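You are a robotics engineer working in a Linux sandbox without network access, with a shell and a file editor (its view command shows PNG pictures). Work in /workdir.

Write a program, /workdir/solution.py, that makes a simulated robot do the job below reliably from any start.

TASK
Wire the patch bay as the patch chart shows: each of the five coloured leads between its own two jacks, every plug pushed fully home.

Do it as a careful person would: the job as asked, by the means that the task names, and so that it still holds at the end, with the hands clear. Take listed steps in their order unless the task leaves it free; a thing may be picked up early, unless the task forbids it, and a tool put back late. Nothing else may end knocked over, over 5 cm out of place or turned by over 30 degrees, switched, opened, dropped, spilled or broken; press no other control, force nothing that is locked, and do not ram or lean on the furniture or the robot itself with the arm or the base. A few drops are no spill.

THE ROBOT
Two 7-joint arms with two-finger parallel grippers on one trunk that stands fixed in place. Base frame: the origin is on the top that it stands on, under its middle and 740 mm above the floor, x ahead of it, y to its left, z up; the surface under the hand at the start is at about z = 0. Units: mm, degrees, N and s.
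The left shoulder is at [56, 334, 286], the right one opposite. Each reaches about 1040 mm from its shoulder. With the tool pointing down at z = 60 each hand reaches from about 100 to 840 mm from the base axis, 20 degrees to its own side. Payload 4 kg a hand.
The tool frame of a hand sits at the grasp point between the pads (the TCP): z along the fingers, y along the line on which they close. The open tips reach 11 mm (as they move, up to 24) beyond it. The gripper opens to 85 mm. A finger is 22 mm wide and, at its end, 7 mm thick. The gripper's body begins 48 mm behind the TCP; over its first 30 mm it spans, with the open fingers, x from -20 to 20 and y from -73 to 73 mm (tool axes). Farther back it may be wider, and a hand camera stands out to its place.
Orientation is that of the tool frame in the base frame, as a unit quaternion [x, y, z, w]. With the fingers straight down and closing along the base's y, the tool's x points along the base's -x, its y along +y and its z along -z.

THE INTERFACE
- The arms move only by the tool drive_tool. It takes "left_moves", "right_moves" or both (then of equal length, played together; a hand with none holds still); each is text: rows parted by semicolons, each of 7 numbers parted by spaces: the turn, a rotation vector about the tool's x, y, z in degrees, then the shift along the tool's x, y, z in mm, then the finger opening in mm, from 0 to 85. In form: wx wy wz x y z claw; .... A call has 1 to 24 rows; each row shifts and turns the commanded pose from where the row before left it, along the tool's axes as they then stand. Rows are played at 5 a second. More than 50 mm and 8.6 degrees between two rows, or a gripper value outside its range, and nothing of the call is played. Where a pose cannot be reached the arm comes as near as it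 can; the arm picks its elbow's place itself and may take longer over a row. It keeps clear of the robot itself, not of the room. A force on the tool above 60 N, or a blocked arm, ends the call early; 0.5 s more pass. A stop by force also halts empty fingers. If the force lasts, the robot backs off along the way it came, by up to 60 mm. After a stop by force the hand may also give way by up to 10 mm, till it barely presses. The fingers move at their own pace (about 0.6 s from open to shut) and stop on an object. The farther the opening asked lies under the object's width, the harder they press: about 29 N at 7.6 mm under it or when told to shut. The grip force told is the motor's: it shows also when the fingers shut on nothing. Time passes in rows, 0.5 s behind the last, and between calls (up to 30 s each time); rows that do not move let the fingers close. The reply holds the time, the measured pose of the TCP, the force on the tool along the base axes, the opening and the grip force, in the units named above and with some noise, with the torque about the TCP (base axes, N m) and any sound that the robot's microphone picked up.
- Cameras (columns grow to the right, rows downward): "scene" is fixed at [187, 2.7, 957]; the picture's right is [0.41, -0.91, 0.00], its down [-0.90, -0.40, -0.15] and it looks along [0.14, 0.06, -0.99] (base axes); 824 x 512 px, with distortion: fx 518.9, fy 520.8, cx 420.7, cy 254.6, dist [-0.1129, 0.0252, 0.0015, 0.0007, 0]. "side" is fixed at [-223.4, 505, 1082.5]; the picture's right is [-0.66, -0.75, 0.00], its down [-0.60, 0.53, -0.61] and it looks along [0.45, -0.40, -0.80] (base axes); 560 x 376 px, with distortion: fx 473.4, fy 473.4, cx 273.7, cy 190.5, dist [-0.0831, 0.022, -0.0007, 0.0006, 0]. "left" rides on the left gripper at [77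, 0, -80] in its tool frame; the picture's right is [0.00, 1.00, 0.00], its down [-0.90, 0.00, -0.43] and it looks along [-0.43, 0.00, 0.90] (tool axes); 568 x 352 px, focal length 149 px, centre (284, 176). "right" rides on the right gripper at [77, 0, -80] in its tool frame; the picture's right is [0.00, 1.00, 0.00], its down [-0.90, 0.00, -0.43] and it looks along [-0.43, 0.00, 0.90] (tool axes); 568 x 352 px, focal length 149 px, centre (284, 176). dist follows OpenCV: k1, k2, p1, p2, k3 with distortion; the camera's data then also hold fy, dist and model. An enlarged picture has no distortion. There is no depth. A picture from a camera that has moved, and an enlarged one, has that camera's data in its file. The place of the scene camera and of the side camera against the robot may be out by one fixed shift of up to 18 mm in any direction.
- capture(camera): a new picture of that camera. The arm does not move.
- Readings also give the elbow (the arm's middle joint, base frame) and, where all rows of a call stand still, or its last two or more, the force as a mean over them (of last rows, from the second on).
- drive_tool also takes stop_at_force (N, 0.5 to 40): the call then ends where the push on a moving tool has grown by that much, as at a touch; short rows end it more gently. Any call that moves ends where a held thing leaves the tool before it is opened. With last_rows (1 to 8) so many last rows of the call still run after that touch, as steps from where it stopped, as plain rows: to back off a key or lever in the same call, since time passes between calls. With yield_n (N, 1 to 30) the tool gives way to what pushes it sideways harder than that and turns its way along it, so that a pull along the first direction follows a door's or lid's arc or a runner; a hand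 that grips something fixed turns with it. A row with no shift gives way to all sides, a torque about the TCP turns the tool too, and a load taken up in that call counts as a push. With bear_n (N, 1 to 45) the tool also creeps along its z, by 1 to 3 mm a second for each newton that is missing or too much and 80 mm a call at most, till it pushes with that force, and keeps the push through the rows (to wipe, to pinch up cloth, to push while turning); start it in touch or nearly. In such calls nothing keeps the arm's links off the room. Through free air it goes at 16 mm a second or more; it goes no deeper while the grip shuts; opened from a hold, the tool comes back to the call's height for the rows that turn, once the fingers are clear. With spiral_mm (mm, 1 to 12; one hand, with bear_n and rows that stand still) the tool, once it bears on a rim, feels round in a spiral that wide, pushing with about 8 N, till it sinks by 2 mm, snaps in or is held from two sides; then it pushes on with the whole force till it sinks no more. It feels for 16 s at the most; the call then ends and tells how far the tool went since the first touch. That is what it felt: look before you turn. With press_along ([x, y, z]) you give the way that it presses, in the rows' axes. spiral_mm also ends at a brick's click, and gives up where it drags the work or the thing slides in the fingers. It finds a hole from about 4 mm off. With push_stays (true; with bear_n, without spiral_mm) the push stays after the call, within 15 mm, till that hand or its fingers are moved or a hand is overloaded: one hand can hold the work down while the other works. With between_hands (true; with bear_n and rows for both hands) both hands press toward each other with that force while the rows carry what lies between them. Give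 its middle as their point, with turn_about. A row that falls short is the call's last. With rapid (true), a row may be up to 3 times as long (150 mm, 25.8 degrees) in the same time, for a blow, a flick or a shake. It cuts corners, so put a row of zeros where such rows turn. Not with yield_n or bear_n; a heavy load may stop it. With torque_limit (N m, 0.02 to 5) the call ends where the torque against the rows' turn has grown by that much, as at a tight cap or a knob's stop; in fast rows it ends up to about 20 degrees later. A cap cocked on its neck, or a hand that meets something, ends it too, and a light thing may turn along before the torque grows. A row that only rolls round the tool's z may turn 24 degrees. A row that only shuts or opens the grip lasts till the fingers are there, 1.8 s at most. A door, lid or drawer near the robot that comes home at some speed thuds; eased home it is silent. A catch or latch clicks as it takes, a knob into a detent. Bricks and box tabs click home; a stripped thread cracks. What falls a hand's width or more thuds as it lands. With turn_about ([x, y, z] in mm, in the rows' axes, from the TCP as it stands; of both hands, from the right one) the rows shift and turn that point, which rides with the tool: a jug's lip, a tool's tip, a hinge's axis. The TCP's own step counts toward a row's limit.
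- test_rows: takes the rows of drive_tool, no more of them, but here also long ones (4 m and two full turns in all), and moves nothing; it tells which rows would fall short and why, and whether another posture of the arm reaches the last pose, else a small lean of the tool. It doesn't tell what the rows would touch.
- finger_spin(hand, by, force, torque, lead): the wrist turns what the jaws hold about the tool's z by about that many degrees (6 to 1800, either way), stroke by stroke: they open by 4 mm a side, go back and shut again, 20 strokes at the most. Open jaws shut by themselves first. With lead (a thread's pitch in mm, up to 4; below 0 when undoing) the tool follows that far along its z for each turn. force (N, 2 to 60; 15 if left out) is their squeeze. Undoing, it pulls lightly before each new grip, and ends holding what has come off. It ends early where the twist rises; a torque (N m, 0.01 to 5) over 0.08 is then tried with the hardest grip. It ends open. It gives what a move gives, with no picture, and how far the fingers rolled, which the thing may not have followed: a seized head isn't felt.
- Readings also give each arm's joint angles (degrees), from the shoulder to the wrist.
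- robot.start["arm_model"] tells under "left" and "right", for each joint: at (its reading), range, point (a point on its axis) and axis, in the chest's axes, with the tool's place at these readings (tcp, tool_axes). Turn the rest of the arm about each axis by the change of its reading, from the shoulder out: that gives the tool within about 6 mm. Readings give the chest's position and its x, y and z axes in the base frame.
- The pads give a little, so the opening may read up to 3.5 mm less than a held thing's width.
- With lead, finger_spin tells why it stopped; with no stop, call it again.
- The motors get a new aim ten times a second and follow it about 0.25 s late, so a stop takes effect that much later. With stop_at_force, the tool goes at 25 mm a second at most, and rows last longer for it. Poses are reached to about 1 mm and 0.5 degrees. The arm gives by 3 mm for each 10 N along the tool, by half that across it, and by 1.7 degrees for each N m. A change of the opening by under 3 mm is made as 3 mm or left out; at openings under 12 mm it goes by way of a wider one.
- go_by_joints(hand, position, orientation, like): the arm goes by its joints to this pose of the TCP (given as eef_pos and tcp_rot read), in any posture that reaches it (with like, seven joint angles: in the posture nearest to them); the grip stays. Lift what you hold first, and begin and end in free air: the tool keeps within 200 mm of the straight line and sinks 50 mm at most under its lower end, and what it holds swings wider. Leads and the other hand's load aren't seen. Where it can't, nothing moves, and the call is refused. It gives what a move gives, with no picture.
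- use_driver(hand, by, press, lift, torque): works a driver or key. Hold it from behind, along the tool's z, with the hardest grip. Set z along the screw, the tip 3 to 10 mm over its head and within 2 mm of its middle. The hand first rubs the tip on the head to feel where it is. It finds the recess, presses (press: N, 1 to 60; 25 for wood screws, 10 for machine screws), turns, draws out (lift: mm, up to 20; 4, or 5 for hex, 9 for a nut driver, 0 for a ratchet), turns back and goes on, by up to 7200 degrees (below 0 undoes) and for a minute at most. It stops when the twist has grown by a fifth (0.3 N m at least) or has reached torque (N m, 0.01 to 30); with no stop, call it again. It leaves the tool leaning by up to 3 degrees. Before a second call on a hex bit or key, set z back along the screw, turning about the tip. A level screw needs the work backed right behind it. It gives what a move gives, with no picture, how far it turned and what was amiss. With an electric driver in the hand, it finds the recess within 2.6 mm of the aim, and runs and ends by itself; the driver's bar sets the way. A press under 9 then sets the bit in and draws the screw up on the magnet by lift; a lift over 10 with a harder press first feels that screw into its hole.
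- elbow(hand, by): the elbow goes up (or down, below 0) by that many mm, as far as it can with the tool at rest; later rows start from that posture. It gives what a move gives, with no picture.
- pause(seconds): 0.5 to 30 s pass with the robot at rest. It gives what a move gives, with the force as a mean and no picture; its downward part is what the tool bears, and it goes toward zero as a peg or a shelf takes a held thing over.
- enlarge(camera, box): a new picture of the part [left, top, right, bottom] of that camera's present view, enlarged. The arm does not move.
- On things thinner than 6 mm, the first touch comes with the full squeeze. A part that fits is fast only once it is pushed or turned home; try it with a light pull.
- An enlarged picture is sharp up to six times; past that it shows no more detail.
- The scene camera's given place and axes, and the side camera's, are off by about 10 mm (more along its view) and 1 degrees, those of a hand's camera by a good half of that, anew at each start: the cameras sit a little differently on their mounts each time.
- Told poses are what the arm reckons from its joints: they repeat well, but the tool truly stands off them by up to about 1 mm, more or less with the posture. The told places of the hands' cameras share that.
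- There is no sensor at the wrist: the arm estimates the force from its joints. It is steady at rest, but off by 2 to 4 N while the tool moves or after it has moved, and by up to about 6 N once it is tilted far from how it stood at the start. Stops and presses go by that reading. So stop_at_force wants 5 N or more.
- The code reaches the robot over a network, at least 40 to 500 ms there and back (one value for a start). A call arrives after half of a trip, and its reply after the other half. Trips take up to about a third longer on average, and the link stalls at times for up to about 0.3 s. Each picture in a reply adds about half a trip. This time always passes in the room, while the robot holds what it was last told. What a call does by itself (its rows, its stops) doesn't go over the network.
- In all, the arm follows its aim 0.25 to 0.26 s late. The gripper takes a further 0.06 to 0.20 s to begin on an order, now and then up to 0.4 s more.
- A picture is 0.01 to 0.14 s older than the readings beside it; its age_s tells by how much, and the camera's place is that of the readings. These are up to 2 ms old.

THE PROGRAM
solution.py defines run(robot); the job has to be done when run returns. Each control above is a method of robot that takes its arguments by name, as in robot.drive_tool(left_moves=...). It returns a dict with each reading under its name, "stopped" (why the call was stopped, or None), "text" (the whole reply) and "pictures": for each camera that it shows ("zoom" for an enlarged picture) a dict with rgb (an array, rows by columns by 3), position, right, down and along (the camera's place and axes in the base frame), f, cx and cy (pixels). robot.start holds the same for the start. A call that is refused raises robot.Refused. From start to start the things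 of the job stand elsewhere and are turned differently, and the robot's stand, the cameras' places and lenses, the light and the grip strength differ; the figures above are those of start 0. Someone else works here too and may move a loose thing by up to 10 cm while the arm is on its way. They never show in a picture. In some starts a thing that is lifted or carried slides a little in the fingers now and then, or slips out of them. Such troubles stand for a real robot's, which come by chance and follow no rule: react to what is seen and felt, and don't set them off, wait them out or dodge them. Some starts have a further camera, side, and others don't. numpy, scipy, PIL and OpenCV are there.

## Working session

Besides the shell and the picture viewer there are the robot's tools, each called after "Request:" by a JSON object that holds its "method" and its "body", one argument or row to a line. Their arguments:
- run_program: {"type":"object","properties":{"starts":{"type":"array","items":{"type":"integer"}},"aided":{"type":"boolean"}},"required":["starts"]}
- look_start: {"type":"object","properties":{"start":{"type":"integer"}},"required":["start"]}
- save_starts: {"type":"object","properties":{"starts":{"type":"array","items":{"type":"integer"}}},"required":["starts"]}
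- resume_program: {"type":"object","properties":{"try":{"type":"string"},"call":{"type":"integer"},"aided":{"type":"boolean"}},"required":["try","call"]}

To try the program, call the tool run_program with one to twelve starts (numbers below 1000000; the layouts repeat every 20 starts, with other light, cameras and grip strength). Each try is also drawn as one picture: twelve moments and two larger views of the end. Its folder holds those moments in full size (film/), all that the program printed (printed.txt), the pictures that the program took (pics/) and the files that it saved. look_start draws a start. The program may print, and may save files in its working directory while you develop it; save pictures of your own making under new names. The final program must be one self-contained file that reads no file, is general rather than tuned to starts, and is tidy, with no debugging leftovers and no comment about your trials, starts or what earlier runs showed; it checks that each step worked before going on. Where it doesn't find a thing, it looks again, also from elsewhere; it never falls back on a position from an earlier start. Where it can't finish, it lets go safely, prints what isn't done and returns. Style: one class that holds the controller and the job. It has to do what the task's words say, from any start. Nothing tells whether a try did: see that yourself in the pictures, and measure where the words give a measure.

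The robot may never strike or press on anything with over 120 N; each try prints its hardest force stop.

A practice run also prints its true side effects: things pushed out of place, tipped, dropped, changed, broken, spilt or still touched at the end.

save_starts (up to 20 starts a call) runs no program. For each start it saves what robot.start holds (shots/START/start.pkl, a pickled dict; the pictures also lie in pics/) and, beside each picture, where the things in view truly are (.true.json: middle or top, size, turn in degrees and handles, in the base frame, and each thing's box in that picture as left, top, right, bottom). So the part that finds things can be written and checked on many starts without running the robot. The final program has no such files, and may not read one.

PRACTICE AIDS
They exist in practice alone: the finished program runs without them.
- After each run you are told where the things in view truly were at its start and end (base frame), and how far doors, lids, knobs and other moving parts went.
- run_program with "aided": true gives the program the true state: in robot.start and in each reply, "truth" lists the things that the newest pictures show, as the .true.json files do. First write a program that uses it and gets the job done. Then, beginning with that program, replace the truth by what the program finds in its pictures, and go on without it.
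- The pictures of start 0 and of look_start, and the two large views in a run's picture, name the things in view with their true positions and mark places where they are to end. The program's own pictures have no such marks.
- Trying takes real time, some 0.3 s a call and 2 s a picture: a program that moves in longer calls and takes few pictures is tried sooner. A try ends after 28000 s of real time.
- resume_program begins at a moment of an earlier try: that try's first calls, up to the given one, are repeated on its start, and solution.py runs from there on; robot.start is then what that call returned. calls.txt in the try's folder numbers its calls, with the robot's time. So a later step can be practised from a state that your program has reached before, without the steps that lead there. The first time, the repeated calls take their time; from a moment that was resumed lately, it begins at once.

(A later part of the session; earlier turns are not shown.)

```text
truly, at the end (base frame, mm): red patch lead middle [327.0, 135.0, 139.0]; red plug middle [309.0, 202.0, 60.0], turned 159.0 degrees; red plug middle [273.0, 44.0, 60.0], turned -66.0 degrees; yellow patch lead middle [269.0, 105.0, 151.0]; yellow plug middle [262.0, 199.0, 60.0], turned -14.0 degrees; yellow plug middle [324.0, 8.0, 60.0], turned 177.0 degrees; blue patch lead middle [326.0, 100.0, 94.0]; blue plug middle [315.0, 125.0, 60.0], turned 153.0 degrees; blue plug middle [264.0, 160.0, 60.0], turned -95.0 degrees; green patch lead middle [340.0, 111.0, 153.0]; green plug middle [267.0, 121.0, 60.0], turned -158.0 degrees; green plug middle [318.0, 86.0, 60.0], turned -97.0 degrees; white patch lead middle [303.0, 105.0, 151.0]; white plug middle [312.0, 164.0, 60.0], turned -94.0 degrees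; white plug middle [276.0, 4.0, 60.0], turned -28.0 degrees
]   push [[0.5, 15.5, 1.6], [0.5, 6.2, 1.2]] 11 head 30 45 [-1.8 -0.9 -0.2 -0.4 -0.1] 1.48 tilt 0.2 true 0 dcentre [ 1.4 -1.5  1.1]
[349 t1139 r2735] WIRE yellow
[349 t1139 r2736]  pick right cost 2.2 angle 55.0 roll 0.0 head -64 
[356 t1153 r2765]   NOT SIGHTED [array([ 93.4, -34.4,   7.3, 232.1,   1. ])] None
[362 t1172 r2783] survey right [  55. -160.]  y[115,-182,7,-41,1]
[362 t1172 r2783] WIRE yellow
[367 t1180 r2793] survey right [ 115. -182.]  y[115,-182,7,-41,1]
[367 t1180 r2794]  NO PICK [array([ 93.5, -35.2,   7.3, 232.6,   1.1])]
[367 t1180 r2798]  CORD PICK right cost 0.9 [129.3  80.4  23.5  45.    0.    0. ]
[375 t1231 r2875]   LAID DOWN [ -57.2 -175.1  207.5]
[375 t1231 r2875]   FETCHED 16 [(368, 24, 143, ''), (369, 24, 38, ''), (370, 24, 24, 'stop'), (371, 4, 24, ''), (372, 4, 329, ''), (373, 4, 34, ''), (374, 23, 34, ''), (375, 23, 260, '')]
[375 t1231 r2875] WIRE yellow
[381 t1240 r2892] survey right [224. -40.]  
[387 t1257 r2918]   BAY [20.  11.9  4. ] [0.08, 0.34] true [] [289.2 101.4 -82.6]
[387 t1257 r2919] survey right [-219.  -47.]  y[-140,-299,7,-115,0]
[394 t1282 r2978]   WRIGGLE True begin [(388, 23, 198, 'stop'), (389, 23, 184, ''), (390, 23, 157, 'stop'), (391, 23, 189, 'stop'), (392, 23, 183, ''), (393, 23, 152, ''), (394, 23, 260, '')]
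[400 t1289 r2998] survey right [-122. -310.]  y[-121,-312,7,-111,-1] y[24,-292,8,-70,-2]
[400 t1289 r2998]  pick right cost 0.1 angle 45.0 roll 0.0 head -111 
[410 t1324 r3033]   LIFT [-1.8  0.  24.2 45.   0. ] [-11.8 197.8 330.1 162.3   0.   45.4] None [-1.7, 0.1, -1.8] 13.7
[412 t1337 r3053]  show right first right {'r': (5, 0, 45, ''), 'l': (6, 165, 45, '')} cost 2.9 heads 0/156 z 165 slant -45  
[419 t1350 r3085]   hang  off [  0.5 -16.2  14.8] tilt 8@-98 plain 2.59 true tilt 8 err [-1.4  0.9 -0.1]
[423 t1366 r3119]   hang  off [1.8 0.9 0.8] tilt 8@-79 plain 2.78 true tilt 8 err [0.1 1.1 0.7]
[425 t1382 r3131]   caught angle 55.0 head 156 [ -7.5 -53.3]
[436 t1401 r3183]   push [[-0.4, 11.3, 2.2], [-0.4, 14.2, 1.7], [-0.4, 4.0, 4.8]] 5 head 0 45 [ 1.7 -1.1  2.7  0.8 -0.2] 1.28 tilt 1.0 true 0 dcentre [ 0.4 -0.7  1.3]
[447 t1436 r3271]   push [[-0.4, 13.7, 1.4], [-0.4, 19.7, 1.3], [-0.4, 8.3, 1.3]] 6 head 165 55 [ 0.8 -1.3  0.4  0.1  0.7] 1.68 tilt 0.7 true 0 dcentre [-0.9 -1.2  0.7]
[462 t1489 r3324] inspect 8:0/1.52/1.52 3:1/1.26/1.26 7:0/1.78/1.78 2:0/1.38/1.38 0:1/1.73/1.73 10:0/1.85/1.85 1:0/1.41/1.41 11:0/1.45/1.45 5:0/1.51/1.51 6:0/2.11/2.11   
[464 t1502 r3333] END seated 10 places 7

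start 105: the program ran to its end; ended at 1281 s after 391 calls; force stops 0; side effects: none; picture: runs/047_start105/film.png
truly, at the start (base frame, mm): red patch lead middle [610.0, 525.0, 9.0]; red plug middle [540.0, 623.0, 7.0], turned -132.0 degrees; red plug middle [513.0, 594.0, 7.0], turned -132.0 degrees; yellow patch lead middle [353.0, 129.0, 3.0]; yellow plug middle [289.0, 233.0, 7.0], turned -139.0 degrees; yellow plug middle [259.0, 206.0, 7.0], turned -139.0 degrees; blue patch lead middle [319.0, 31.0, 3.0]; blue plug middle [261.0, 138.0, 7.0], turned -142.0 degrees; blue plug middle [230.0, 114.0, 7.0], turned -142.0 degrees; green patch lead middle [596.0, 292.0, 3.0]; green plug middle [500.0, 218.0, 7.0], turned -43.0 degrees; green plug middle [529.0, 191.0, 7.0], turned -43.0 degrees; white patch lead middle [694.0, 463.0, 3.0]; white plug middle [587.0, 522.0, 7.0], turned -110.0 degrees; white plug middle [574.0, 485.0, 7.0], turned -110.0 degrees; patch chart middle [643.0, 98.0, 133.0], turned -135.0 degrees
truly, at the end (base frame, mm): red patch lead middle [456.0, 314.0, 96.0]; red plug middle [498.0, 398.0, 60.0], turned -171.0 degrees; red plug middle [358.0, 315.0, 60.0], turned -5.0 degrees; yellow patch lead middle [439.0, 335.0, 151.0]; yellow plug middle [463.0, 431.0, 60.0], turned -103.0 degrees; yellow plug middle [368.0, 254.0, 60.0], turned 7.0 degrees; blue patch lead middle [496.0, 378.0, 143.0]; blue plug middle [436.0, 402.0, 60.0], turned -158.0 degrees; blue plug middle [446.0, 340.0, 60.0], turned -16.0 degrees; green patch lead middle [472.0, 342.0, 131.0]; green plug middle [410.0, 373.0, 60.0], turned -154.0 degrees; green plug middle [420.0, 311.0, 60.0], turned 50.0 degrees; white patch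 lead middle [421.0, 324.0, 97.0]; white plug middle [472.0, 370.0, 60.0], turned 111.0 degrees; white plug middle [332.0, 286.0, 60.0], turned 60.0 degrees
1.9 heads -120/35 z 245 slant -45 swing 
[226 t746 r2047]   hang  off [ 18.3 -13.6  15.8] tilt 3@-141 plain 2.42 true tilt 3 err [-0.3  0.1 -0.1]
[230 t760 r2085]   hang  off [ 0.4 -0.4 -0.1] tilt 3@-142 plain 2.42 true tilt 3 err [ 0.  -0.3 -0.3]
[232 t775 r2100]   caught angle 45.0 head 35 [ -2.2 -47.6]
[242 t793 r2148]   push [[-0.5, 15.2, 2.2], [-0.5, 8.4, 3.5]] 7 head -120 55 [0.8 0.1 1.4 0.1 1.4] 1.55 tilt 1.3 true 1 dcentre [-1.8  0.6 -0.5]
[254 t826 r2207]   push [[3.4, 11.9, 6.1], [-0.3, 11.4, 3.9], [-0.3, 12.2, 2.3], [-0.2, 4.7, 1.4]] 2 head 45 45 [-1.   1.   0.8  0.7 -0.2] 1.36 tilt 0.6 true 0 dcentre [0.1 0.1 0.8]
[256 t838 r2224] WIRE green
[259 t849 r2244]  pick left cost 1.5 angle 55.0 roll 0.0 head -1 swing
[275 t910 r2365]  show left first left {'l': (8, -105, 55, ''), 'r': (3, 60, 45, '')} cost 3.5 heads -105/35 z 205 slant -10 swing 
[284 t928 r2408]   hang  off [20.5  4.8 -4.7] tilt 3@-90 plain 2.70 true tilt 3 err [ 0.1 -0.1 -0.7]
[288 t943 r2437]   hang  off [-0.  -0.   0.2] tilt 4@-67 plain 2.73 true tilt 3 err [ 0.2 -0.1 -0.5]
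[290 t957 r2449]   caught angle 45.0 head 15 [ -3.2 -43.6]
[301 t977 r2495]   push [[0.2, 10.1, 1.6], [0.1, 15.2, 2.6], [0.2, 3.4, 1.8]] 8 head -105 55 [-1.1  0.   0.7 -0.1  0.4] 1.49 tilt 0.3 true 0 dcentre [-1.8  0.2 -0.2]
[312 t1011 r2552]   push [[1.6, 10.1, 2.5], [0.1, 10.8, 3.0], [0.1, 5.1, 1.9]] 3 head 45 45 [-1.7  0.8 -0.2  0.2 -0.1] 1.36 tilt 0.3 true 1 dcentre [-0.7  0.7  1.3]
[314 t1023 r2568] WIRE yellow
[314 t1023 r2573]  pick right cost 0.9 angle 55.0 roll 0.0 head -97 
[329 t1081 r2649]  show right first right {'r': (5, 60, 55, ''), 'l': (6, -120, 45, '')} cost 1.7 heads 60/-103 z 205 slant -45 swing 
[336 t1094 r2680]   hang  off [11.  27.1 13.1] tilt 2@172 plain 2.97 true tilt 3 err [-1.4  0.7  1.1]
[340 t1108 r2713]   hang  off [-0.1 -0.4  0.1] tilt 2@166 plain 2.98 true tilt 3 err [-1.4  0.3  1.2]
[342 t1124 r2729]   caught angle 45.0 head -102 [  0.  -47.4]
[356 t1156 r2799]   push [[0.5, 8.6, 0.7], [-0.0, 9.9, 1.9], [0.1, 4.4, 0.9]] 5 head 45 55 [ 0.1  0.4  1.3  0.9 -0.3] 1.45 tilt 1.1 true 0 dcentre [-0.1  0.5  1.9]
[370 t1199 r2880]   push [[0.2, 13.0, 0.8], [0.2, 17.7, 0.2], [0.2, 7.3, 1.4]] 6 head -105 45 [-1.1 -0.3 -1.  -0.1  0.9] 1.47 tilt 0.9 true 1 dcentre [-2.2 -0.6  0.4]
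[388 t1269 r2960] inspect 0:0/1.95/1.95 10:0/1.79/1.79 11:0/1.81/1.81 1:0/1.72/1.72 7:0/1.83/1.83 2:0/1.91/1.91 8:0/2.03/2.03 3:0/1.71/1.71 5:0/2.10/2.10 6:0/1.81/1.81   
[391 t1281 r2968] END seated 10 places 5

start 107: the program ran to its end; ended at 1150 s after 330 calls; force stops 0; side effects: none; picture: runs/047_start107/film.png
truly, at the start (base frame, mm): red patch lead middle [539.0, 453.0, 3.0]; red plug middle [481.0, 556.0, 7.0], turned -150.0 degrees; red plug middle [446.0, 536.0, 7.0], turned -150.0 degrees; yellow patch lead middle [213.0, 90.0, 7.0]; yellow plug middle [170.0, 205.0, 7.0], turned -150.0 degrees; yellow plug middle [132.0, 181.0, 7.0], turned -150.0 degrees; blue patch lead middle [183.0, 92.0, 3.0]; blue plug middle [79.0, 155.0, 7.0], turned -110.0 degrees; blue plug middle [64.0, 117.0, 7.0], turned -114.0 degrees; green patch lead middle [496.0, 160.0, 3.0]; green plug middle [395.0, 92.0, 7.0], turned -47.0 degrees; green plug middle [422.0, 63.0, 7.0], turned -47.0 degrees; white patch lead middle [584.0, 352.0, 3.0]; white plug middle [501.0, 441.0, 7.0], turned -128.0 degrees; white plug middle [476.0, 410.0, 7.0], turned -128.0 degrees; patch chart middle [528.0, -39.0, 133.0], turned -128.0 degrees
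truly, at the end (base frame, mm): red patch lead middle [422.0, 260.0, 95.0]; red plug middle [326.0, 212.0, 60.0], turned 174.0 degrees; red plug middle [477.0, 275.0, 60.0], turned 25.0 degrees; yellow patch lead middle [357.0, 245.0, 145.0]; yellow plug middle [327.0, 150.0, 60.0], turned 18.0 degrees; yellow plug middle [446.0, 312.0, 60.0], turned -176.0 degrees; blue patch lead middle [370.0, 262.0, 151.0]; blue plug middle [416.0, 287.0, 60.0], turned -113.0 degrees; blue plug middle [417.0, 225.0, 60.0], turned 30.0 degrees; green patch lead middle [332.0, 228.0, 97.0]; green plug middle [387.0, 200.0, 60.0], turned -29.0 degrees; green plug middle [386.0, 262.0, 60.0], turned -176.0 degrees; white patch lead middle [395.0, 178.0, 101.0]; white plug middle [447.0, 250.0, 60.0], turned -149.0 degrees; white plug middle [296.0, 187.0, 60.0], turned 10.0 degrees; patch chart middle [528.0, -39.0, 133.0], turned -128.0 degrees
20/43 z 245 slant -45 swing 
[177 t642 r1825]   hang  off [ 12.6 -18.4   0.4] tilt 3@96 plain 2.71 true tilt 3 err [ 1.5  0.2 -0.6]
[181 t656 r1853]   hang  off [-1.1  0.  -0.4] tilt 3@87 plain 2.75 true tilt 3 err [ 0.5  0.3 -1. ]
[183 t668 r1863]   caught angle 45.0 head 43 [  3.2 -45.4]
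[194 t690 r1911]   push [[-1.2, 10.8, 4.2], [-1.3, 17.4, 3.2], [-1.3, 7.2, 3.9]] 8 head -120 45 [ 0.1 -0.3  1.4  1.5  0.1] 1.57 tilt 1.7 true 1 dcentre [-0.9 -0.5 -0.3]
[205 t723 r1981]   push [[0.8, 9.1, 3.1], [-0.1, 11.7, 3.0], [-0.1, 5.6, 1.6]] 3 head 45 45 [ 0.8 -0.1 -0.4  3.8 -0.2] 1.35 tilt 3.7 true 3 dcentre [ 0.2 -0.2  0.6]
[207 t736 r2007] WIRE blue
[207 t736 r2008]  pick right cost 0.6 angle 45.0 roll 0.0 head -63 
[221 t798 r2124]  show right first right {'r': (2, 75, 45, ''), 'l': (7, -120, 45, '')} cost 2.9 heads 35/-122 z 245 slant -45 swing 
[228 t813 r2162]   hang  off [ 4.8 36.7 16.8] tilt 2@-178 plain 2.59 true tilt 3 err [1.7 2.1 0.8]
[232 t829 r2196]   hang  off [-0.3 -0.6  0.5] tilt 3@-176 plain 2.65 true tilt 3 err [1.3 1.4 1.3]
[234 t847 r2209]   caught angle 45.0 head -122 [ -0.3 -47. ]
[246 t870 r2259]   push [[2.8, 11.6, 3.8], [-0.6, 12.7, 1.7], [-0.7, 15.4, 1.7], [-0.6, 6.7, 1.2]] 2 head 75 45 [2.8 0.8 1.7 0.4 0. ] 1.52 tilt 0.3 true 0 dcentre [0.4 1.1 0.1]
[257 t900 r2324]   push [[-0.1, 11.1, 2.2], [-0.1, 16.4, 3.1], [-0.0, 4.3, 1.8]] 7 head -120 45 [ 0.4  0.2  0.7 -0.9  0.9] 1.74 tilt 1.1 true 1 dcentre [-0.7 -0.4 -1.4]
[259 t912 r2334] WIRE yellow
[259 t912 r2336]  pick left cost 1.5 angle 55.0 roll 0.0 head -99 swing
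[277 t982 r2452]  show left first left {'l': (6, -120, 55, ''), 'r': (5, 60, 45, '')} cost 1.7 heads -120/44 z 245 slant -45 swing 
[284 t997 r2485]   hang  off [18.   5.3  9.4] tilt 3@137 plain 2.84 true tilt 3 err [ 1.2  0.  -0.5]
[288 t1013 r2513]   hang  off [-0.9 -0.  -0.1] tilt 3@142 plain 2.99 true tilt 3 err [ 0.3 -0.  -0.6]
[290 t1029 r2526]   caught angle 45.0 head 43 [  2.  -47.1]
[301 t1050 r2568]   push [[-0.3, 12.7, 2.5], [-0.3, 17.2, 1.7], [-0.3, 6.3, 2.0]] 6 head -120 55 [ 0.1 -0.2 -0.9 -0.   1. ] 1.56 tilt 1.1 true 1 dcentre [-0.7 -0.9 -1.9]
[312 t1088 r2637]   push [[0.6, 12.0, 2.4], [0.6, 15.4, 1.9], [0.6, 6.9, 2.1]] 5 head 45 45 [-0.3 -0.1  0.2 -0.7 -0.3] 1.45 tilt 0.8 true 0 dcentre [1.6 0.5 0.3]
[328 t1140 r2701] inspect 10:0/1.58/1.58 0:0/1.58/1.58 1:0/2.13/2.13 11:-0/2.05/2.05 8:0/1.42/1.42 3:0/2.11/2.11 2:0/1.98/1.98 7:0/1.64/1.64 6:0/1.94/1.94 5:1/2.33/2.33   
[330 t1150 r2709] END seated 10 places 5

start 109: the program ran to its end; ended at 1235 s after 407 calls; force stops 0; side effects: none; picture: runs/047_start109/film.png
truly, at the start (base frame, mm): red patch lead middle [294.0, 308.0, 3.0]; red plug middle [182.0, 351.0, 7.0], turned -106.0 degrees; red plug middle [171.0, 313.0, 7.0], turned -106.0 degrees; yellow patch lead middle [310.0, -143.0, 3.0]; yellow plug middle [188.0, -133.0, 7.0], turned -85.0 degrees; yellow plug middle [192.0, -173.0, 7.0], turned -85.0 degrees; blue patch lead middle [426.0, -225.0, 3.0]; blue plug middle [306.0, -218.0, 7.0], turned -74.0 degrees; blue plug middle [317.0, -256.0, 7.0], turned -74.0 degrees; green patch lead middle [387.0, 144.0, 3.0]; green plug middle [411.0, 22.0, 7.0], turned 19.0 degrees; green plug middle [442.0, 39.0, 7.0], turned 17.0 degrees; white patch lead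 middle [411.0, 191.0, 5.0]; white plug middle [312.0, 268.0, 7.0], turned -120.0 degrees; white plug middle [299.0, 227.0, 7.0], turned -119.0 degrees; patch chart middle [587.0, -69.0, 133.0], turned -90.0 degrees
truly, at the end (base frame, mm): red patch lead middle [197.0, 65.0, 137.0]; red plug middle [271.0, 129.0, 60.0], turned -38.0 degrees; red plug middle [220.0, -26.0, 60.0], turned 48.0 degrees; yellow patch lead middle [262.0, 54.0, 123.0]; yellow plug middle [267.0, -66.0, 60.0], turned -107.0 degrees; yellow plug middle [223.0, 130.0, 60.0], turned -29.0 degrees; blue patch lead middle [243.0, 124.0, 92.0]; blue plug middle [222.0, 91.0, 60.0], turned 22.0 degrees; blue plug middle [269.0, 51.0, 60.0], turned 176.0 degrees; green patch lead middle [187.0, 14.0, 122.0]; green plug middle [269.0, 12.0, 60.0], turned 28.0 degrees; green plug middle [222.0, 52.0, 60.0], turned 147.0 degrees; white patch lead middle [246.0, 5.0, 166.0]; white plug middle [270.0, 90.0, 60.0], turned 108.0 degrees; white plug middle [219.0, -65.0, 60.0], turned -57.0 degrees
2.97 true tilt 3 err [-1.5  1.  -1.5]
[283 t861 r2264]   hang  off [0.5 0.1 0.2] tilt 2@134 plain 2.96 true tilt 3 err [-1.   1.2 -1.3]
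[285 t875 r2280]   caught angle 45.0 head 30 [  1.3 -46.9]
[295 t891 r2319]   push [[-0.3, 15.1, 2.4], [-0.3, 6.7, 2.0]] 11 head 45 45 [-0.1 -0.3 -0.9 -0.4 -0.1] 1.69 tilt 0.3 true 0 dcentre [-0.  -0.4  0.1]
[306 t918 r2369]   push [[0.1, 13.4, 3.2], [-0.0, 18.6, 1.9], [0.1, 7.2, 2.5]] 1 head 105 55 [-1.6 -1.8 -0.1  1.5  0.5] 1.61 tilt 1.5 true 2 dcentre [-1.7 -1.6 -0.2]
[308 t927 r2380] WIRE yellow
[308 t927 r2384]  pick left cost 0.5 angle 45.0 roll 0.0 head -85 
[323 t981 r2477]  show left first left {'l': (6, 150, 45, ''), 'r': (5, 45, 45, '')} cost 4.0 heads 150/49 z 245 slant -45 swing 
[330 t994 r2510]   hang  off [-23.1 -14.   -5.8] tilt 3@14 plain 2.87 true tilt 3 err [-0.5  1.1 -0.8]
[334 t1009 r2534]   hang  off [ 0.5 -0.3  0.5] tilt 3@-5 plain 2.93 true tilt 3 err [ 0.4  0.9 -0.3]
[336 t1021 r2543]   caught angle 45.0 head 49 [ -0.3 -41.9]
[343 t1027 r2585]   NO STAND OVER left 6 [-2.8 -2.2 23.8 45.5 -0.4] [231.4 147.1 198.9  58.9  -0.1 -45. ] [(165, np.float64(0.2)), (-180, np.float64(0.1)), (-105, np.float64(1.5)), (-90, np.float64(2.0))] [-30.4, 21.5, -36.7, 131.3, -33.3, 57.0, -40.5] [343.2  18.9 260.9]
[343 t1027 r2585]   LINE UP FAILED 6 [244.9  33.8 -90.4] [0.23, 0.21] 45 [-0.3 -2.2 -1.2  0.5 -0.4] 1.69 tilt 0.5 true 1 dcentre [-0.7 -2.   0.6] 13.9
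[343 t1027 r2585]   HAND OVER
[348 t1075 r2669]  show right first right {'r': (5, 30, 45, ''), 'l': (6, 90, 35, '')} cost 7.7 heads 30/160 z 245 slant -45  
[355 t1087 r2710]   hang  off [ 0.8 -1.5 27.6] tilt 45@-33 plain 2.35 true tilt 42 err [15.  -1.6  9.5]
[359 t1099 r2735]   hang  off [-7.  13.1 -8.7] tilt 42@-51 plain 3.13 true tilt 42 err [-1.5  0.8 -0.6]
[364 t1117 r2766]   hang  off [1.3 0.1 0.9] tilt 42@-53 plain 3.24 true tilt 42 err [-0.3  0.9  0.3]
[366 t1133 r2779]   caught angle 55.0 head -180 [ -8.2 -30.8]
[377 t1149 r2825]   push [[-1.9, 9.7, 2.5], [-1.9, 12.5, 2.8], [-1.9, 4.3, 1.9]] 5 head 30 45 [-1.4 -0.7  1.   0.1 -0.1] 1.38 tilt 0.2 true 0 dcentre [ 0.4 -0.5  0.8]
[389 t1183 r2895]   push [[-0.4, 10.8, 2.6], [-0.5, 18.5, 3.9], [-0.4, 5.4, 1.8]] 6 head 165 55 [-2.1 -1.9  4.3 -1.1 -0.2] 1.63 tilt 1.2 true 2 dcentre [-0.9 -2.   0.2]
[404 t1226 r2957] inspect 3:1/1.91/1.91 8:0/1.47/1.47 7:0/1.83/1.83 2:0/1.94/1.94 10:0/1.42/1.42 0:0/2.26/2.26 11:0/1.79/1.79 1:0/1.81/1.81 5:0/1.97/1.97 6:1/1.46/1.46   
[406 t1235 r2965] END seated 10 places 6

start 111: the program ran to its end; ended at 1379 s after 398 calls; force stops 0; side effects: none; picture: runs/047_start111/film.png
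truly, at the start (base frame, mm): red patch lead middle [661.0, 556.0, 3.0]; red plug middle [562.0, 626.0, 7.0], turned -115.0 degrees; red plug middle [544.0, 590.0, 7.0], turned -115.0 degrees; yellow patch lead middle [402.0, 97.0, 3.0]; yellow plug middle [331.0, 192.0, 7.0], turned -133.0 degrees; yellow plug middle [304.0, 164.0, 7.0], turned -133.0 degrees; blue patch lead middle [261.0, 196.0, 3.0]; blue plug middle [206.0, 305.0, 7.0], turned -125.0 degrees; blue plug middle [183.0, 273.0, 7.0], turned -125.0 degrees; green patch lead middle [603.0, 297.0, 3.0]; green plug middle [491.0, 248.0, 7.0], turned -57.0 degrees; green plug middle [513.0, 215.0, 7.0], turned -57.0 degrees; white patch lead middle [723.0, 371.0, 3.0]; white plug middle [622.0, 439.0, 7.0], turned -114.0 degrees; white plug middle [606.0, 403.0, 7.0], turned -114.0 degrees; patch chart middle [607.0, 73.0, 133.0], turned -133.0 degrees
truly, at the end (base frame, mm): red patch lead middle [440.0, 326.0, 88.0]; red plug middle [496.0, 396.0, 60.0], turned 99.0 degrees; red plug middle [350.0, 322.0, 60.0], turned 34.0 degrees; yellow patch lead middle [421.0, 352.0, 159.0]; yellow plug middle [463.0, 431.0, 60.0], turned -98.0 degrees; yellow plug middle [355.0, 261.0, 60.0], turned 11.0 degrees; blue patch lead middle [396.0, 380.0, 84.0]; blue plug middle [440.0, 342.0, 60.0], turned -45.0 degrees; blue plug middle [435.0, 403.0, 60.0], turned -172.0 degrees; green patch lead middle [466.0, 347.0, 133.0]; green plug middle [407.0, 377.0, 60.0], turned -154.0 degrees; green plug middle [412.0, 315.0, 60.0], turned 45.0 degrees; white patch lead middle [411.0, 335.0, 97.0]; white plug middle [468.0, 369.0, 60.0], turned 81.0 degrees; white plug middle [322.0, 296.0, 60.0], turned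 50.0 degrees
[  7.8 -35.3]
[253 t886 r2317]   push [[0.2, 14.1, 2.7], [0.2, 6.8, 2.2]] 7 head -120 55 [-0.3  0.5 -0.3  0.   0. ] 1.43 tilt 0.1 true 0 dcentre [-0.1  0.4 -0.5]
[265 t920 r2379]   push [[9.7, 18.5, 8.3], [0.2, 10.5, 1.3], [-0.3, 12.3, 3.0], [-0.2, 5.6, 2.7]] 2 head 45 45 [-1.9 -0.7 -0.1  0.8  0.5] 1.30 tilt 0.9 true 1 dcentre [ 1.6 -0.6  0.1]
[267 t932 r2396] WIRE green
[268 t939 r2404]  pick left cost 2.4 angle 66.0 roll 0.0 head -10 swing
[285 t1004 r2500]  show left first left {'l': (8, -105, 66, ''), 'r': (3, 60, 45, '')} cost 3.0 heads -105/66 z 165 slant -10 swing 
[293 t1021 r2533]   hang  off [23.2  9.5 -5.8] tilt 4@-77 plain 2.72 true tilt 3 err [ 0.8  0.7 -1.8]
[297 t1037 r2571]   hang  off [0.1 0.  0. ] tilt 4@-77 plain 2.66 true tilt 3 err [ 1.   0.7 -1.7]
[299 t1053 r2582]   caught angle 45.0 head 26 [ -3.4 -43.9]
[310 t1074 r2625]   push [[-0.3, 12.1, 2.9], [-0.4, 16.0, 2.2], [-0.3, 6.6, 1.7]] 8 head -105 66 [-0.1  0.5  1.   0.5 -0.2] 1.21 tilt 0.5 true 1 dcentre [ 0.1  0.4 -0.3]
[322 t1112 r2704]   push [[2.9, 9.4, 2.0], [0.3, 9.3, 2.4], [0.2, 10.9, 1.8], [0.3, 2.6, 3.4]] 3 head 60 45 [-0.8 -1.2 -1.3 -0.2 -0.3] 1.50 tilt 0.3 true 1 dcentre [ 1.  -0.6  0.7]
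[324 t1124 r2720] WIRE yellow
[324 t1124 r2721]  pick right cost 1.5 angle 55.0 roll 0.0 head -86 swing
[341 t1194 r2827]  show right first right {'r': (5, 75, 55, ''), 'l': (6, -105, 45, '')} cost 3.0 heads 75/-98 z 165 slant -45 swing 
[348 t1209 r2856]   hang  off [ 5.1 22.8  6.3] tilt 2@-88 plain 2.81 true tilt 2 err [ 1.5 -0.2  0.3]
[352 t1222 r2880]   hang  off [-0.5 -0.4 -0. ] tilt 2@-78 plain 2.99 true tilt 2 err [ 1.  -0.6  0.3]
[354 t1238 r2894]   caught angle 45.0 head -118 [ -1.9 -45.1]
[366 t1260 r2940]   push [[2.0, 10.7, 0.5], [-0.1, 12.9, 1.0], [-0.2, 16.3, 2.3], [-0.1, 7.5, 1.7]] 5 head 60 55 [ 2.4 -0.5  1.3  0.7 -0.2] 1.33 tilt 0.5 true 1 dcentre [ 1.2 -0.6  0.6]
[374 t1289 r2990]   BAY [-0.7  7.2  0.2] [0.39, 0.39] true [([409.0, 346.0, 27.0], -136.0)] [ 408.5  348.1 -136.4]
[379 t1302 r3010]   push [[0.1, 11.8, 2.8], [0.0, 16.3, 2.1], [0.1, 8.0, 2.5]] 6 head -105 45 [ 0.1  0.3 -1.   0.8  0.4] 1.42 tilt 0.7 true 0 dcentre [ 1.1  0.3 -0.7]
[393 t1362 r3061]   BEGIN FAILED left False [241.3 266.3 258.8  41.6   0.3  35.3] [228.  248.3 233.6  28.6   0.   35. ] None
[394 t1362 r3068] inspect 10:0/1.55/1.55 0:0/1.65/1.65 11:0/1.67/1.67 1:0/1.59/1.59 7:0/1.62/1.62 2:0/1.71/1.71 8:0/1.69/1.69 3:0/1.63/1.63 5:0/2.06/2.06 6:0/2.08/2.08   
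[398 t1379 r3080] END seated 10 places 5

start 112: the program ran to its end; ended at 1090 s after 346 calls; force stops 0; side effects: none; picture: runs/047_start112/film.png
truly, at the start (base frame, mm): red patch lead middle [380.0, 349.0, 3.0]; red plug middle [258.0, 346.0, 7.0], turned -79.0 degrees; red plug middle [266.0, 307.0, 7.0], turned -79.0 degrees; yellow patch lead middle [251.0, -124.0, 3.0]; yellow plug middle [138.0, -82.0, 7.0], turned -83.0 degrees; yellow plug middle [143.0, -122.0, 7.0], turned -83.0 degrees; blue patch lead middle [280.0, -283.0, 3.0]; blue plug middle [177.0, -219.0, 7.0], turned -112.0 degrees; blue plug middle [162.0, -256.0, 7.0], turned -112.0 degrees; green patch lead middle [434.0, 95.0, 3.0]; green plug middle [394.0, -20.0, 7.0], turned -10.0 degrees; green plug middle [434.0, -27.0, 7.0], turned -10.0 degrees; white patch lead middle [290.0, 221.0, 3.0]; white plug middle [172.0, 253.0, 7.0], turned -96.0 degrees; white plug middle [168.0, 213.0, 7.0], turned -96.0 degrees; patch chart middle [598.0, -30.0, 133.0], turned -96.0 degrees
truly, at the end (base frame, mm): red patch lead middle [215.0, 64.0, 118.0]; red plug middle [247.0, -20.0, 60.0], turned 32.0 degrees; red plug middle [290.0, 137.0, 60.0], turned 157.0 degrees; yellow patch lead middle [283.0, 49.0, 131.0]; yellow plug middle [242.0, 136.0, 60.0], turned -175.0 degrees; yellow plug middle [296.0, -58.0, 60.0], turned 19.0 degrees; blue patch lead middle [232.0, 41.0, 87.0]; blue plug middle [292.0, 59.0, 60.0], turned 37.0 degrees; blue plug middle [243.0, 97.0, 60.0], turned -114.0 degrees; green patch lead middle [223.0, -1.0, 116.0]; green plug middle [293.0, 20.0, 60.0], turned 111.0 degrees; green plug middle [244.0, 58.0, 60.0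], turned -133.0 degrees; white patch lead middle [279.0, 4.0, 104.0]; white plug middle [291.0, 98.0, 60.0], turned 151.0 degrees; white plug middle [248.0, -59.0, 60.0], turned -64.0 degrees
635 r1802]   push [[-0.1, 14.5, 1.9], [0.0, 6.8, 2.2]] 1 head 150 45 [-0.2 -0.3 -0.2  2.1  0. ] 1.32 tilt 2.3 true 2 dcentre [-0.9 -0.4 -0.7]
[210 t664 r1853]   push [[-1.0, 13.9, 0.3], [-1.0, 18.7, 0.8], [-1.0, 7.8, 0.4]] 11 head 30 45 [-0.4 -1.1 -0.2 -0.  -0. ] 1.58 tilt 0.3 true 0 dcentre [ 0.4 -1.1  1. ]
[212 t675 r1862] WIRE yellow
[212 t675 r1867]  pick right cost 2.5 angle 66.0 roll 0.0 head -85 
[228 t740 r1996]  show right first right {'r': (5, 15, 66, ''), 'l': (6, 150, 45, '')} cost 1.7 heads 15/158 z 245 slant -45 swing 
[235 t754 r2042]   hang  off [16.  10.2 11.1] tilt 23@128 plain 2.86 true tilt 24 err [-0.7 -0.1  0.9]
[239 t768 r2075]   hang  off [0.8 0.2 0.1] tilt 23@127 plain 2.91 true tilt 24 err [0.1 0.1 1. ]
[241 t784 r2095]   caught angle 45.0 head 158 [ 18.7 -59. ]
[252 t806 r2156]   push [[-0.6, 13.7, 3.0], [-0.7, 19.4, 0.9], [-0.6, 11.6, 1.3]] 5 head 15 66 [ 2.7 -0.4  3.5  1.4 -0.7] 1.55 tilt 1.3 true 2 dcentre [ 0.6 -1.   2.4]
[263 t837 r2209]   push [[0.1, 13.5, 3.9], [-0.0, 19.1, 2.4], [0.1, 7.8, 3.2]] 6 head 150 45 [-0.3 -0.3  0.1  0.5 -0.5] 1.72 tilt 0.9 true 0 dcentre [-1.  -0.7 -0.1]
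[265 t848 r2218] WIRE red
[265 t848 r2219]  pick left cost 1.1 angle 45.0 roll 0.0 head -81 swing
    !! refused after call 279 go_by_joints it found no way there; nothing moved {'position': [369.57, 54.02, 538.0], 'like': [-21.63, 22.83, -56.8, 61.65, -26.25, 99.74, -100.84]}
[282 t919 r2343]  show left first left {'l': (0, 150, 45, ''), 'r': (10, -90, 35, '')} cost 5.7 heads 150/17 z 245 slant -45 swing 
[289 t932 r2376]   hang  off [ 6.5 -7.1  3.4] tilt 4@72 plain 2.78 true tilt 3 err [-0.4  0.6 -1.6]
[293 t946 r2404]   hang  off [-0.8  0.2  0.2] tilt 4@68 plain 2.67 true tilt 3 err [-1.2  0.8 -1.4]
[295 t960 r2417]   caught angle 35.0 head 17 [  3.6 -33.4]
[309 t980 r2469]   ENTER  [-0.4 -0.1 -9.2] 0 [269.7  38.8 -87.3] [0.4, 0.4] 45 [-0.3  0.2 -0.5  5.5  0.1] 1.36 tilt 5.6 true 1 dcentre [-0.4 -0.3 -1.8]
[312 t985 r2480]   push [[-0.1, 11.9, 6.1], [-0.9, 17.5, 3.6], [-0.8, 4.7, 3.4]] 0 head 150 45 [-0.3  0.2 -0.5  5.5  0.1] 1.36 tilt 5.6 true 1 dcentre [-0.4 -0.3 -1.8]
[323 t1018 r2560]   push [[0.0, 12.5, 4.9], [0.0, 17.4, 4.6], [0.1, 5.9, 3.5]] 10 head 75 35 [-0.3 -0.2 -0.8  0.5  0. ] 1.24 tilt 0.3 true 1 dcentre [ 0.5 -1.   2.2]
[340 t1078 r2637] inspect 2:0/1.49/1.49 7:0/1.67/1.67 8:0/1.55/1.55 3:2/1.49/1.49 1:0/1.88/1.88 11:0/1.90/1.90 5:0/2.33/2.33 6:0/1.47/1.47 0:1/1.59/1.59 10:1/1.68/1.68   
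[344 t1090 r2644] END seated 10 places 5

start 114: the program ran to its end; ended at 1043 s after 334 calls; force stops 0; side effects: none; picture: runs/047_start114/film.png
truly, at the start (base frame, mm): red patch lead middle [360.0, 321.0, 3.0]; red plug middle [239.0, 337.0, 7.0], turned -88.0 degrees; red plug middle [241.0, 297.0, 7.0], turned -88.0 degrees; yellow patch lead middle [363.0, -154.0, 3.0]; yellow plug middle [242.0, -139.0, 7.0], turned -88.0 degrees; yellow plug middle [243.0, -179.0, 7.0], turned -88.0 degrees; blue patch lead middle [366.0, -239.0, 3.0]; blue plug middle [246.0, -223.0, 7.0], turned -88.0 degrees; blue plug middle [247.0, -263.0, 7.0], turned -88.0 degrees; green patch lead middle [446.0, 89.0, 3.0]; green plug middle [407.0, -26.0, 7.0], turned -9.0 degrees; green plug middle [446.0, -33.0, 7.0], turned -9.0 degrees; white patch lead middle [350.0, 257.0, 3.0]; white plug middle [228.0, 255.0, 7.0], turned -80.0 degrees; white plug middle [235.0, 216.0, 7.0], turned -80.0 degrees; patch chart middle [584.0, -17.0, 133.0], turned -93.0 degrees
truly, at the end (base frame, mm): red patch lead middle [193.0, 69.0, 110.0]; red plug middle [229.0, -19.0, 60.0], turned -77.0 degrees; red plug middle [255.0, 142.0, 60.0], turned 145.0 degrees; yellow patch lead middle [197.0, 29.0, 88.0]; yellow plug middle [282.0, -51.0, 60.0], turned 5.0 degrees; yellow plug middle [208.0, 135.0, 60.0], turned 136.0 degrees; blue patch lead middle [227.0, 131.0, 90.0]; blue plug middle [213.0, 97.0, 60.0], turned -135.0 degrees; blue plug middle [266.0, 65.0, 60.0], turned 20.0 degrees; green patch lead middle [217.0, 85.0, 103.0]; green plug middle [218.0, 58.0, 60.0], turned -93.0 degrees; green plug middle [271.0, 26.0, 60.0], turned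 112.0 degrees; white patch lead middle [238.0, 18.0, 165.0]; white plug middle [260.0, 103.0, 60.0], turned 110.0 degrees; white plug middle [234.0, -58.0, 60.0], turned -93.0 degrees
2.87 true tilt 3 err [-1.4 -1.3 -1.2]
[188 t599 r1738]   caught angle 45.0 head 15 [  3.1 -45.9]
[198 t616 r1777]   push [[-0.2, 14.7, 1.5], [-0.2, 6.5, 1.0]] 5 head 15 45 [ 0.5  0.4 -2.2  1.1 -0.6] 1.44 tilt 1.3 true 0 dcentre [ 0.2  0.4 -0.2]
[209 t649 r1841]   push [[-1.4, 11.8, 2.2], [-2.9, 16.8, 3.8], [-2.8, 8.8, 2.3]] 6 head 135 55 [ 1.2  0.4 -1.7  3.5 -1. ] 1.39 tilt 3.7 true 6 dcentre [ 0.4  0.6 -1.7]
[211 t661 r1856] WIRE red
[211 t661 r1859]  pick left cost 0.7 angle 45.0 roll 0.0 head -95 
[222 t698 r1924]   LIFT [-1.8  0.  24.2 45.   0. ] [ 198.1  309.3  360.3 -178.3    0.    45.9] None [-0.5, 1.7, 0.6] 14.0
[225 t718 r1973]  show left first left {'l': (0, 135, 45, ''), 'r': (10, 15, 35, '')} cost 4.3 heads 135/12 z 245 slant -45 swing 
[232 t732 r2011]   hang  off [-12.  -21.5   2.2] tilt 3@25 plain 2.70 true tilt 4 err [ 1.8 -1.2 -0.8]
[236 t746 r2051]   hang  off [-2.4  0.6 -1.7] tilt 5@10 plain 2.63 true tilt 4 err [-0.2 -0.7 -2.5]
[238 t759 r2065]   caught angle 35.0 head 12 [  1.3 -31.8]
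[248 t776 r2109]   push [[0.3, 16.3, 3.4], [0.4, 8.5, 0.7]] 0 head 135 45 [-0.4  0.2  0.1  0.4 -0. ] 1.51 tilt 0.3 true 0 dcentre [ 0.2  0.3 -0.6]
[258 t804 r2168]   push [[-0.2, 17.4, 0.3], [-0.2, 7.6, 2.2]] 10 head 15 35 [-0.8  0.9 -1.6  2.3  0.1] 1.26 tilt 2.5 true 1 dcentre [-0.6  0.6  0.9]
[260 t815 r2184] WIRE white
[261 t822 r2193]  pick left cost 0.7 angle 45.0 roll 0.0 head -88 swing
    !! refused after call 273 go_by_joints it found no way there; nothing moved {'position': [277.67, 137.48, 510.62], 'like': [-45.33, 22.36, -94.93, 71.24, -6.08, 106.96, 13.26]}
[278 t880 r2282]  show left first right {'r': (11, 15, 45, ''), 'l': (1, 105, 45, '')} cost 4.2 heads 124/15 z 249 slant -45 swing 
[286 t896 r2314]   hang  off [-19.  -12.8   8.7] tilt 3@128 plain 3.05 true tilt 3 err [ 2.  -2.2 -0.1]
[290 t909 r2348]   hang  off [-0.9  0.3 -0. ] tilt 3@118 plain 3.15 true tilt 3 err [ 1.2 -1.8 -0.1]
[292 t926 r2362]   caught angle 45.0 head 15 [  2.4 -47. ]
[302 t943 r2398]   push [[1.7, 20.9, 2.4], [1.8, 5.7, 2.2]] 11 head 15 45 [-0.1  1.   0.1 -0.1 -0.1] 1.35 tilt 0.5 true 0 dcentre [ 0.7  0.8 -0.7]
[312 t972 r2454]   push [[0.1, 17.5, 0.9], [0.2, 8.3, 0.8]] 1 head 105 45 [-0.  -0.7 -0.6  1.4 -0.8] 1.39 tilt 2.0 true 1 dcentre [-0.2 -1.1 -1. ]
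[328 t1024 r2515] inspect 2:0/1.54/1.54 7:0/1.40/1.40 8:0/1.68/1.68 3:0/1.79/1.79 5:1/1.71/1.71 6:1/2.01/2.01 0:0/1.87/1.87 10:0/1.77/1.77 11:0/1.82/1.82 1:1/1.85/1.85   
[332 t1043 r2528] END seated 10 places 5
```

```bash
cd /workdir && wc -l src/*.py && cat build.sh && cat lg.sh && ls runs | tail -20
```

```text
   329 src/a_head.py
   273 src/b_arm.py
   120 src/c_move.py
   293 src/d_see.py
   355 src/e_plugs.py
   268 src/f_plan.py
   581 src/g_job.py
   162 src/z_dev.py
    27 src/z_test1.py
  2408 total
#!/bin/sh
cat src/[a-y]_*.py src/z_dev.py $1 > solution.py && python -c "import solution"
#!/bin/sh
for r in runs/$1*; do echo "== $r"; grep -vE "   hang  off|   caught angle|  show [a-z]* first.*[^D]$|   push \[|survey (left|right) \[[^]]*\]  [a-z ]|  pick (left|right)|refused after|calib" $r/printed.txt | cut -c1-${2:-200}; done
044_start86
044_start88
044_start90
044_start93
044_start96
044_start97
045_start88
046_start81
047_start101
047_start105
047_start106
047_start107
047_start108
047_start109
047_start110
047_start111
047_start112
047_start114
047_start116
047_start117
```

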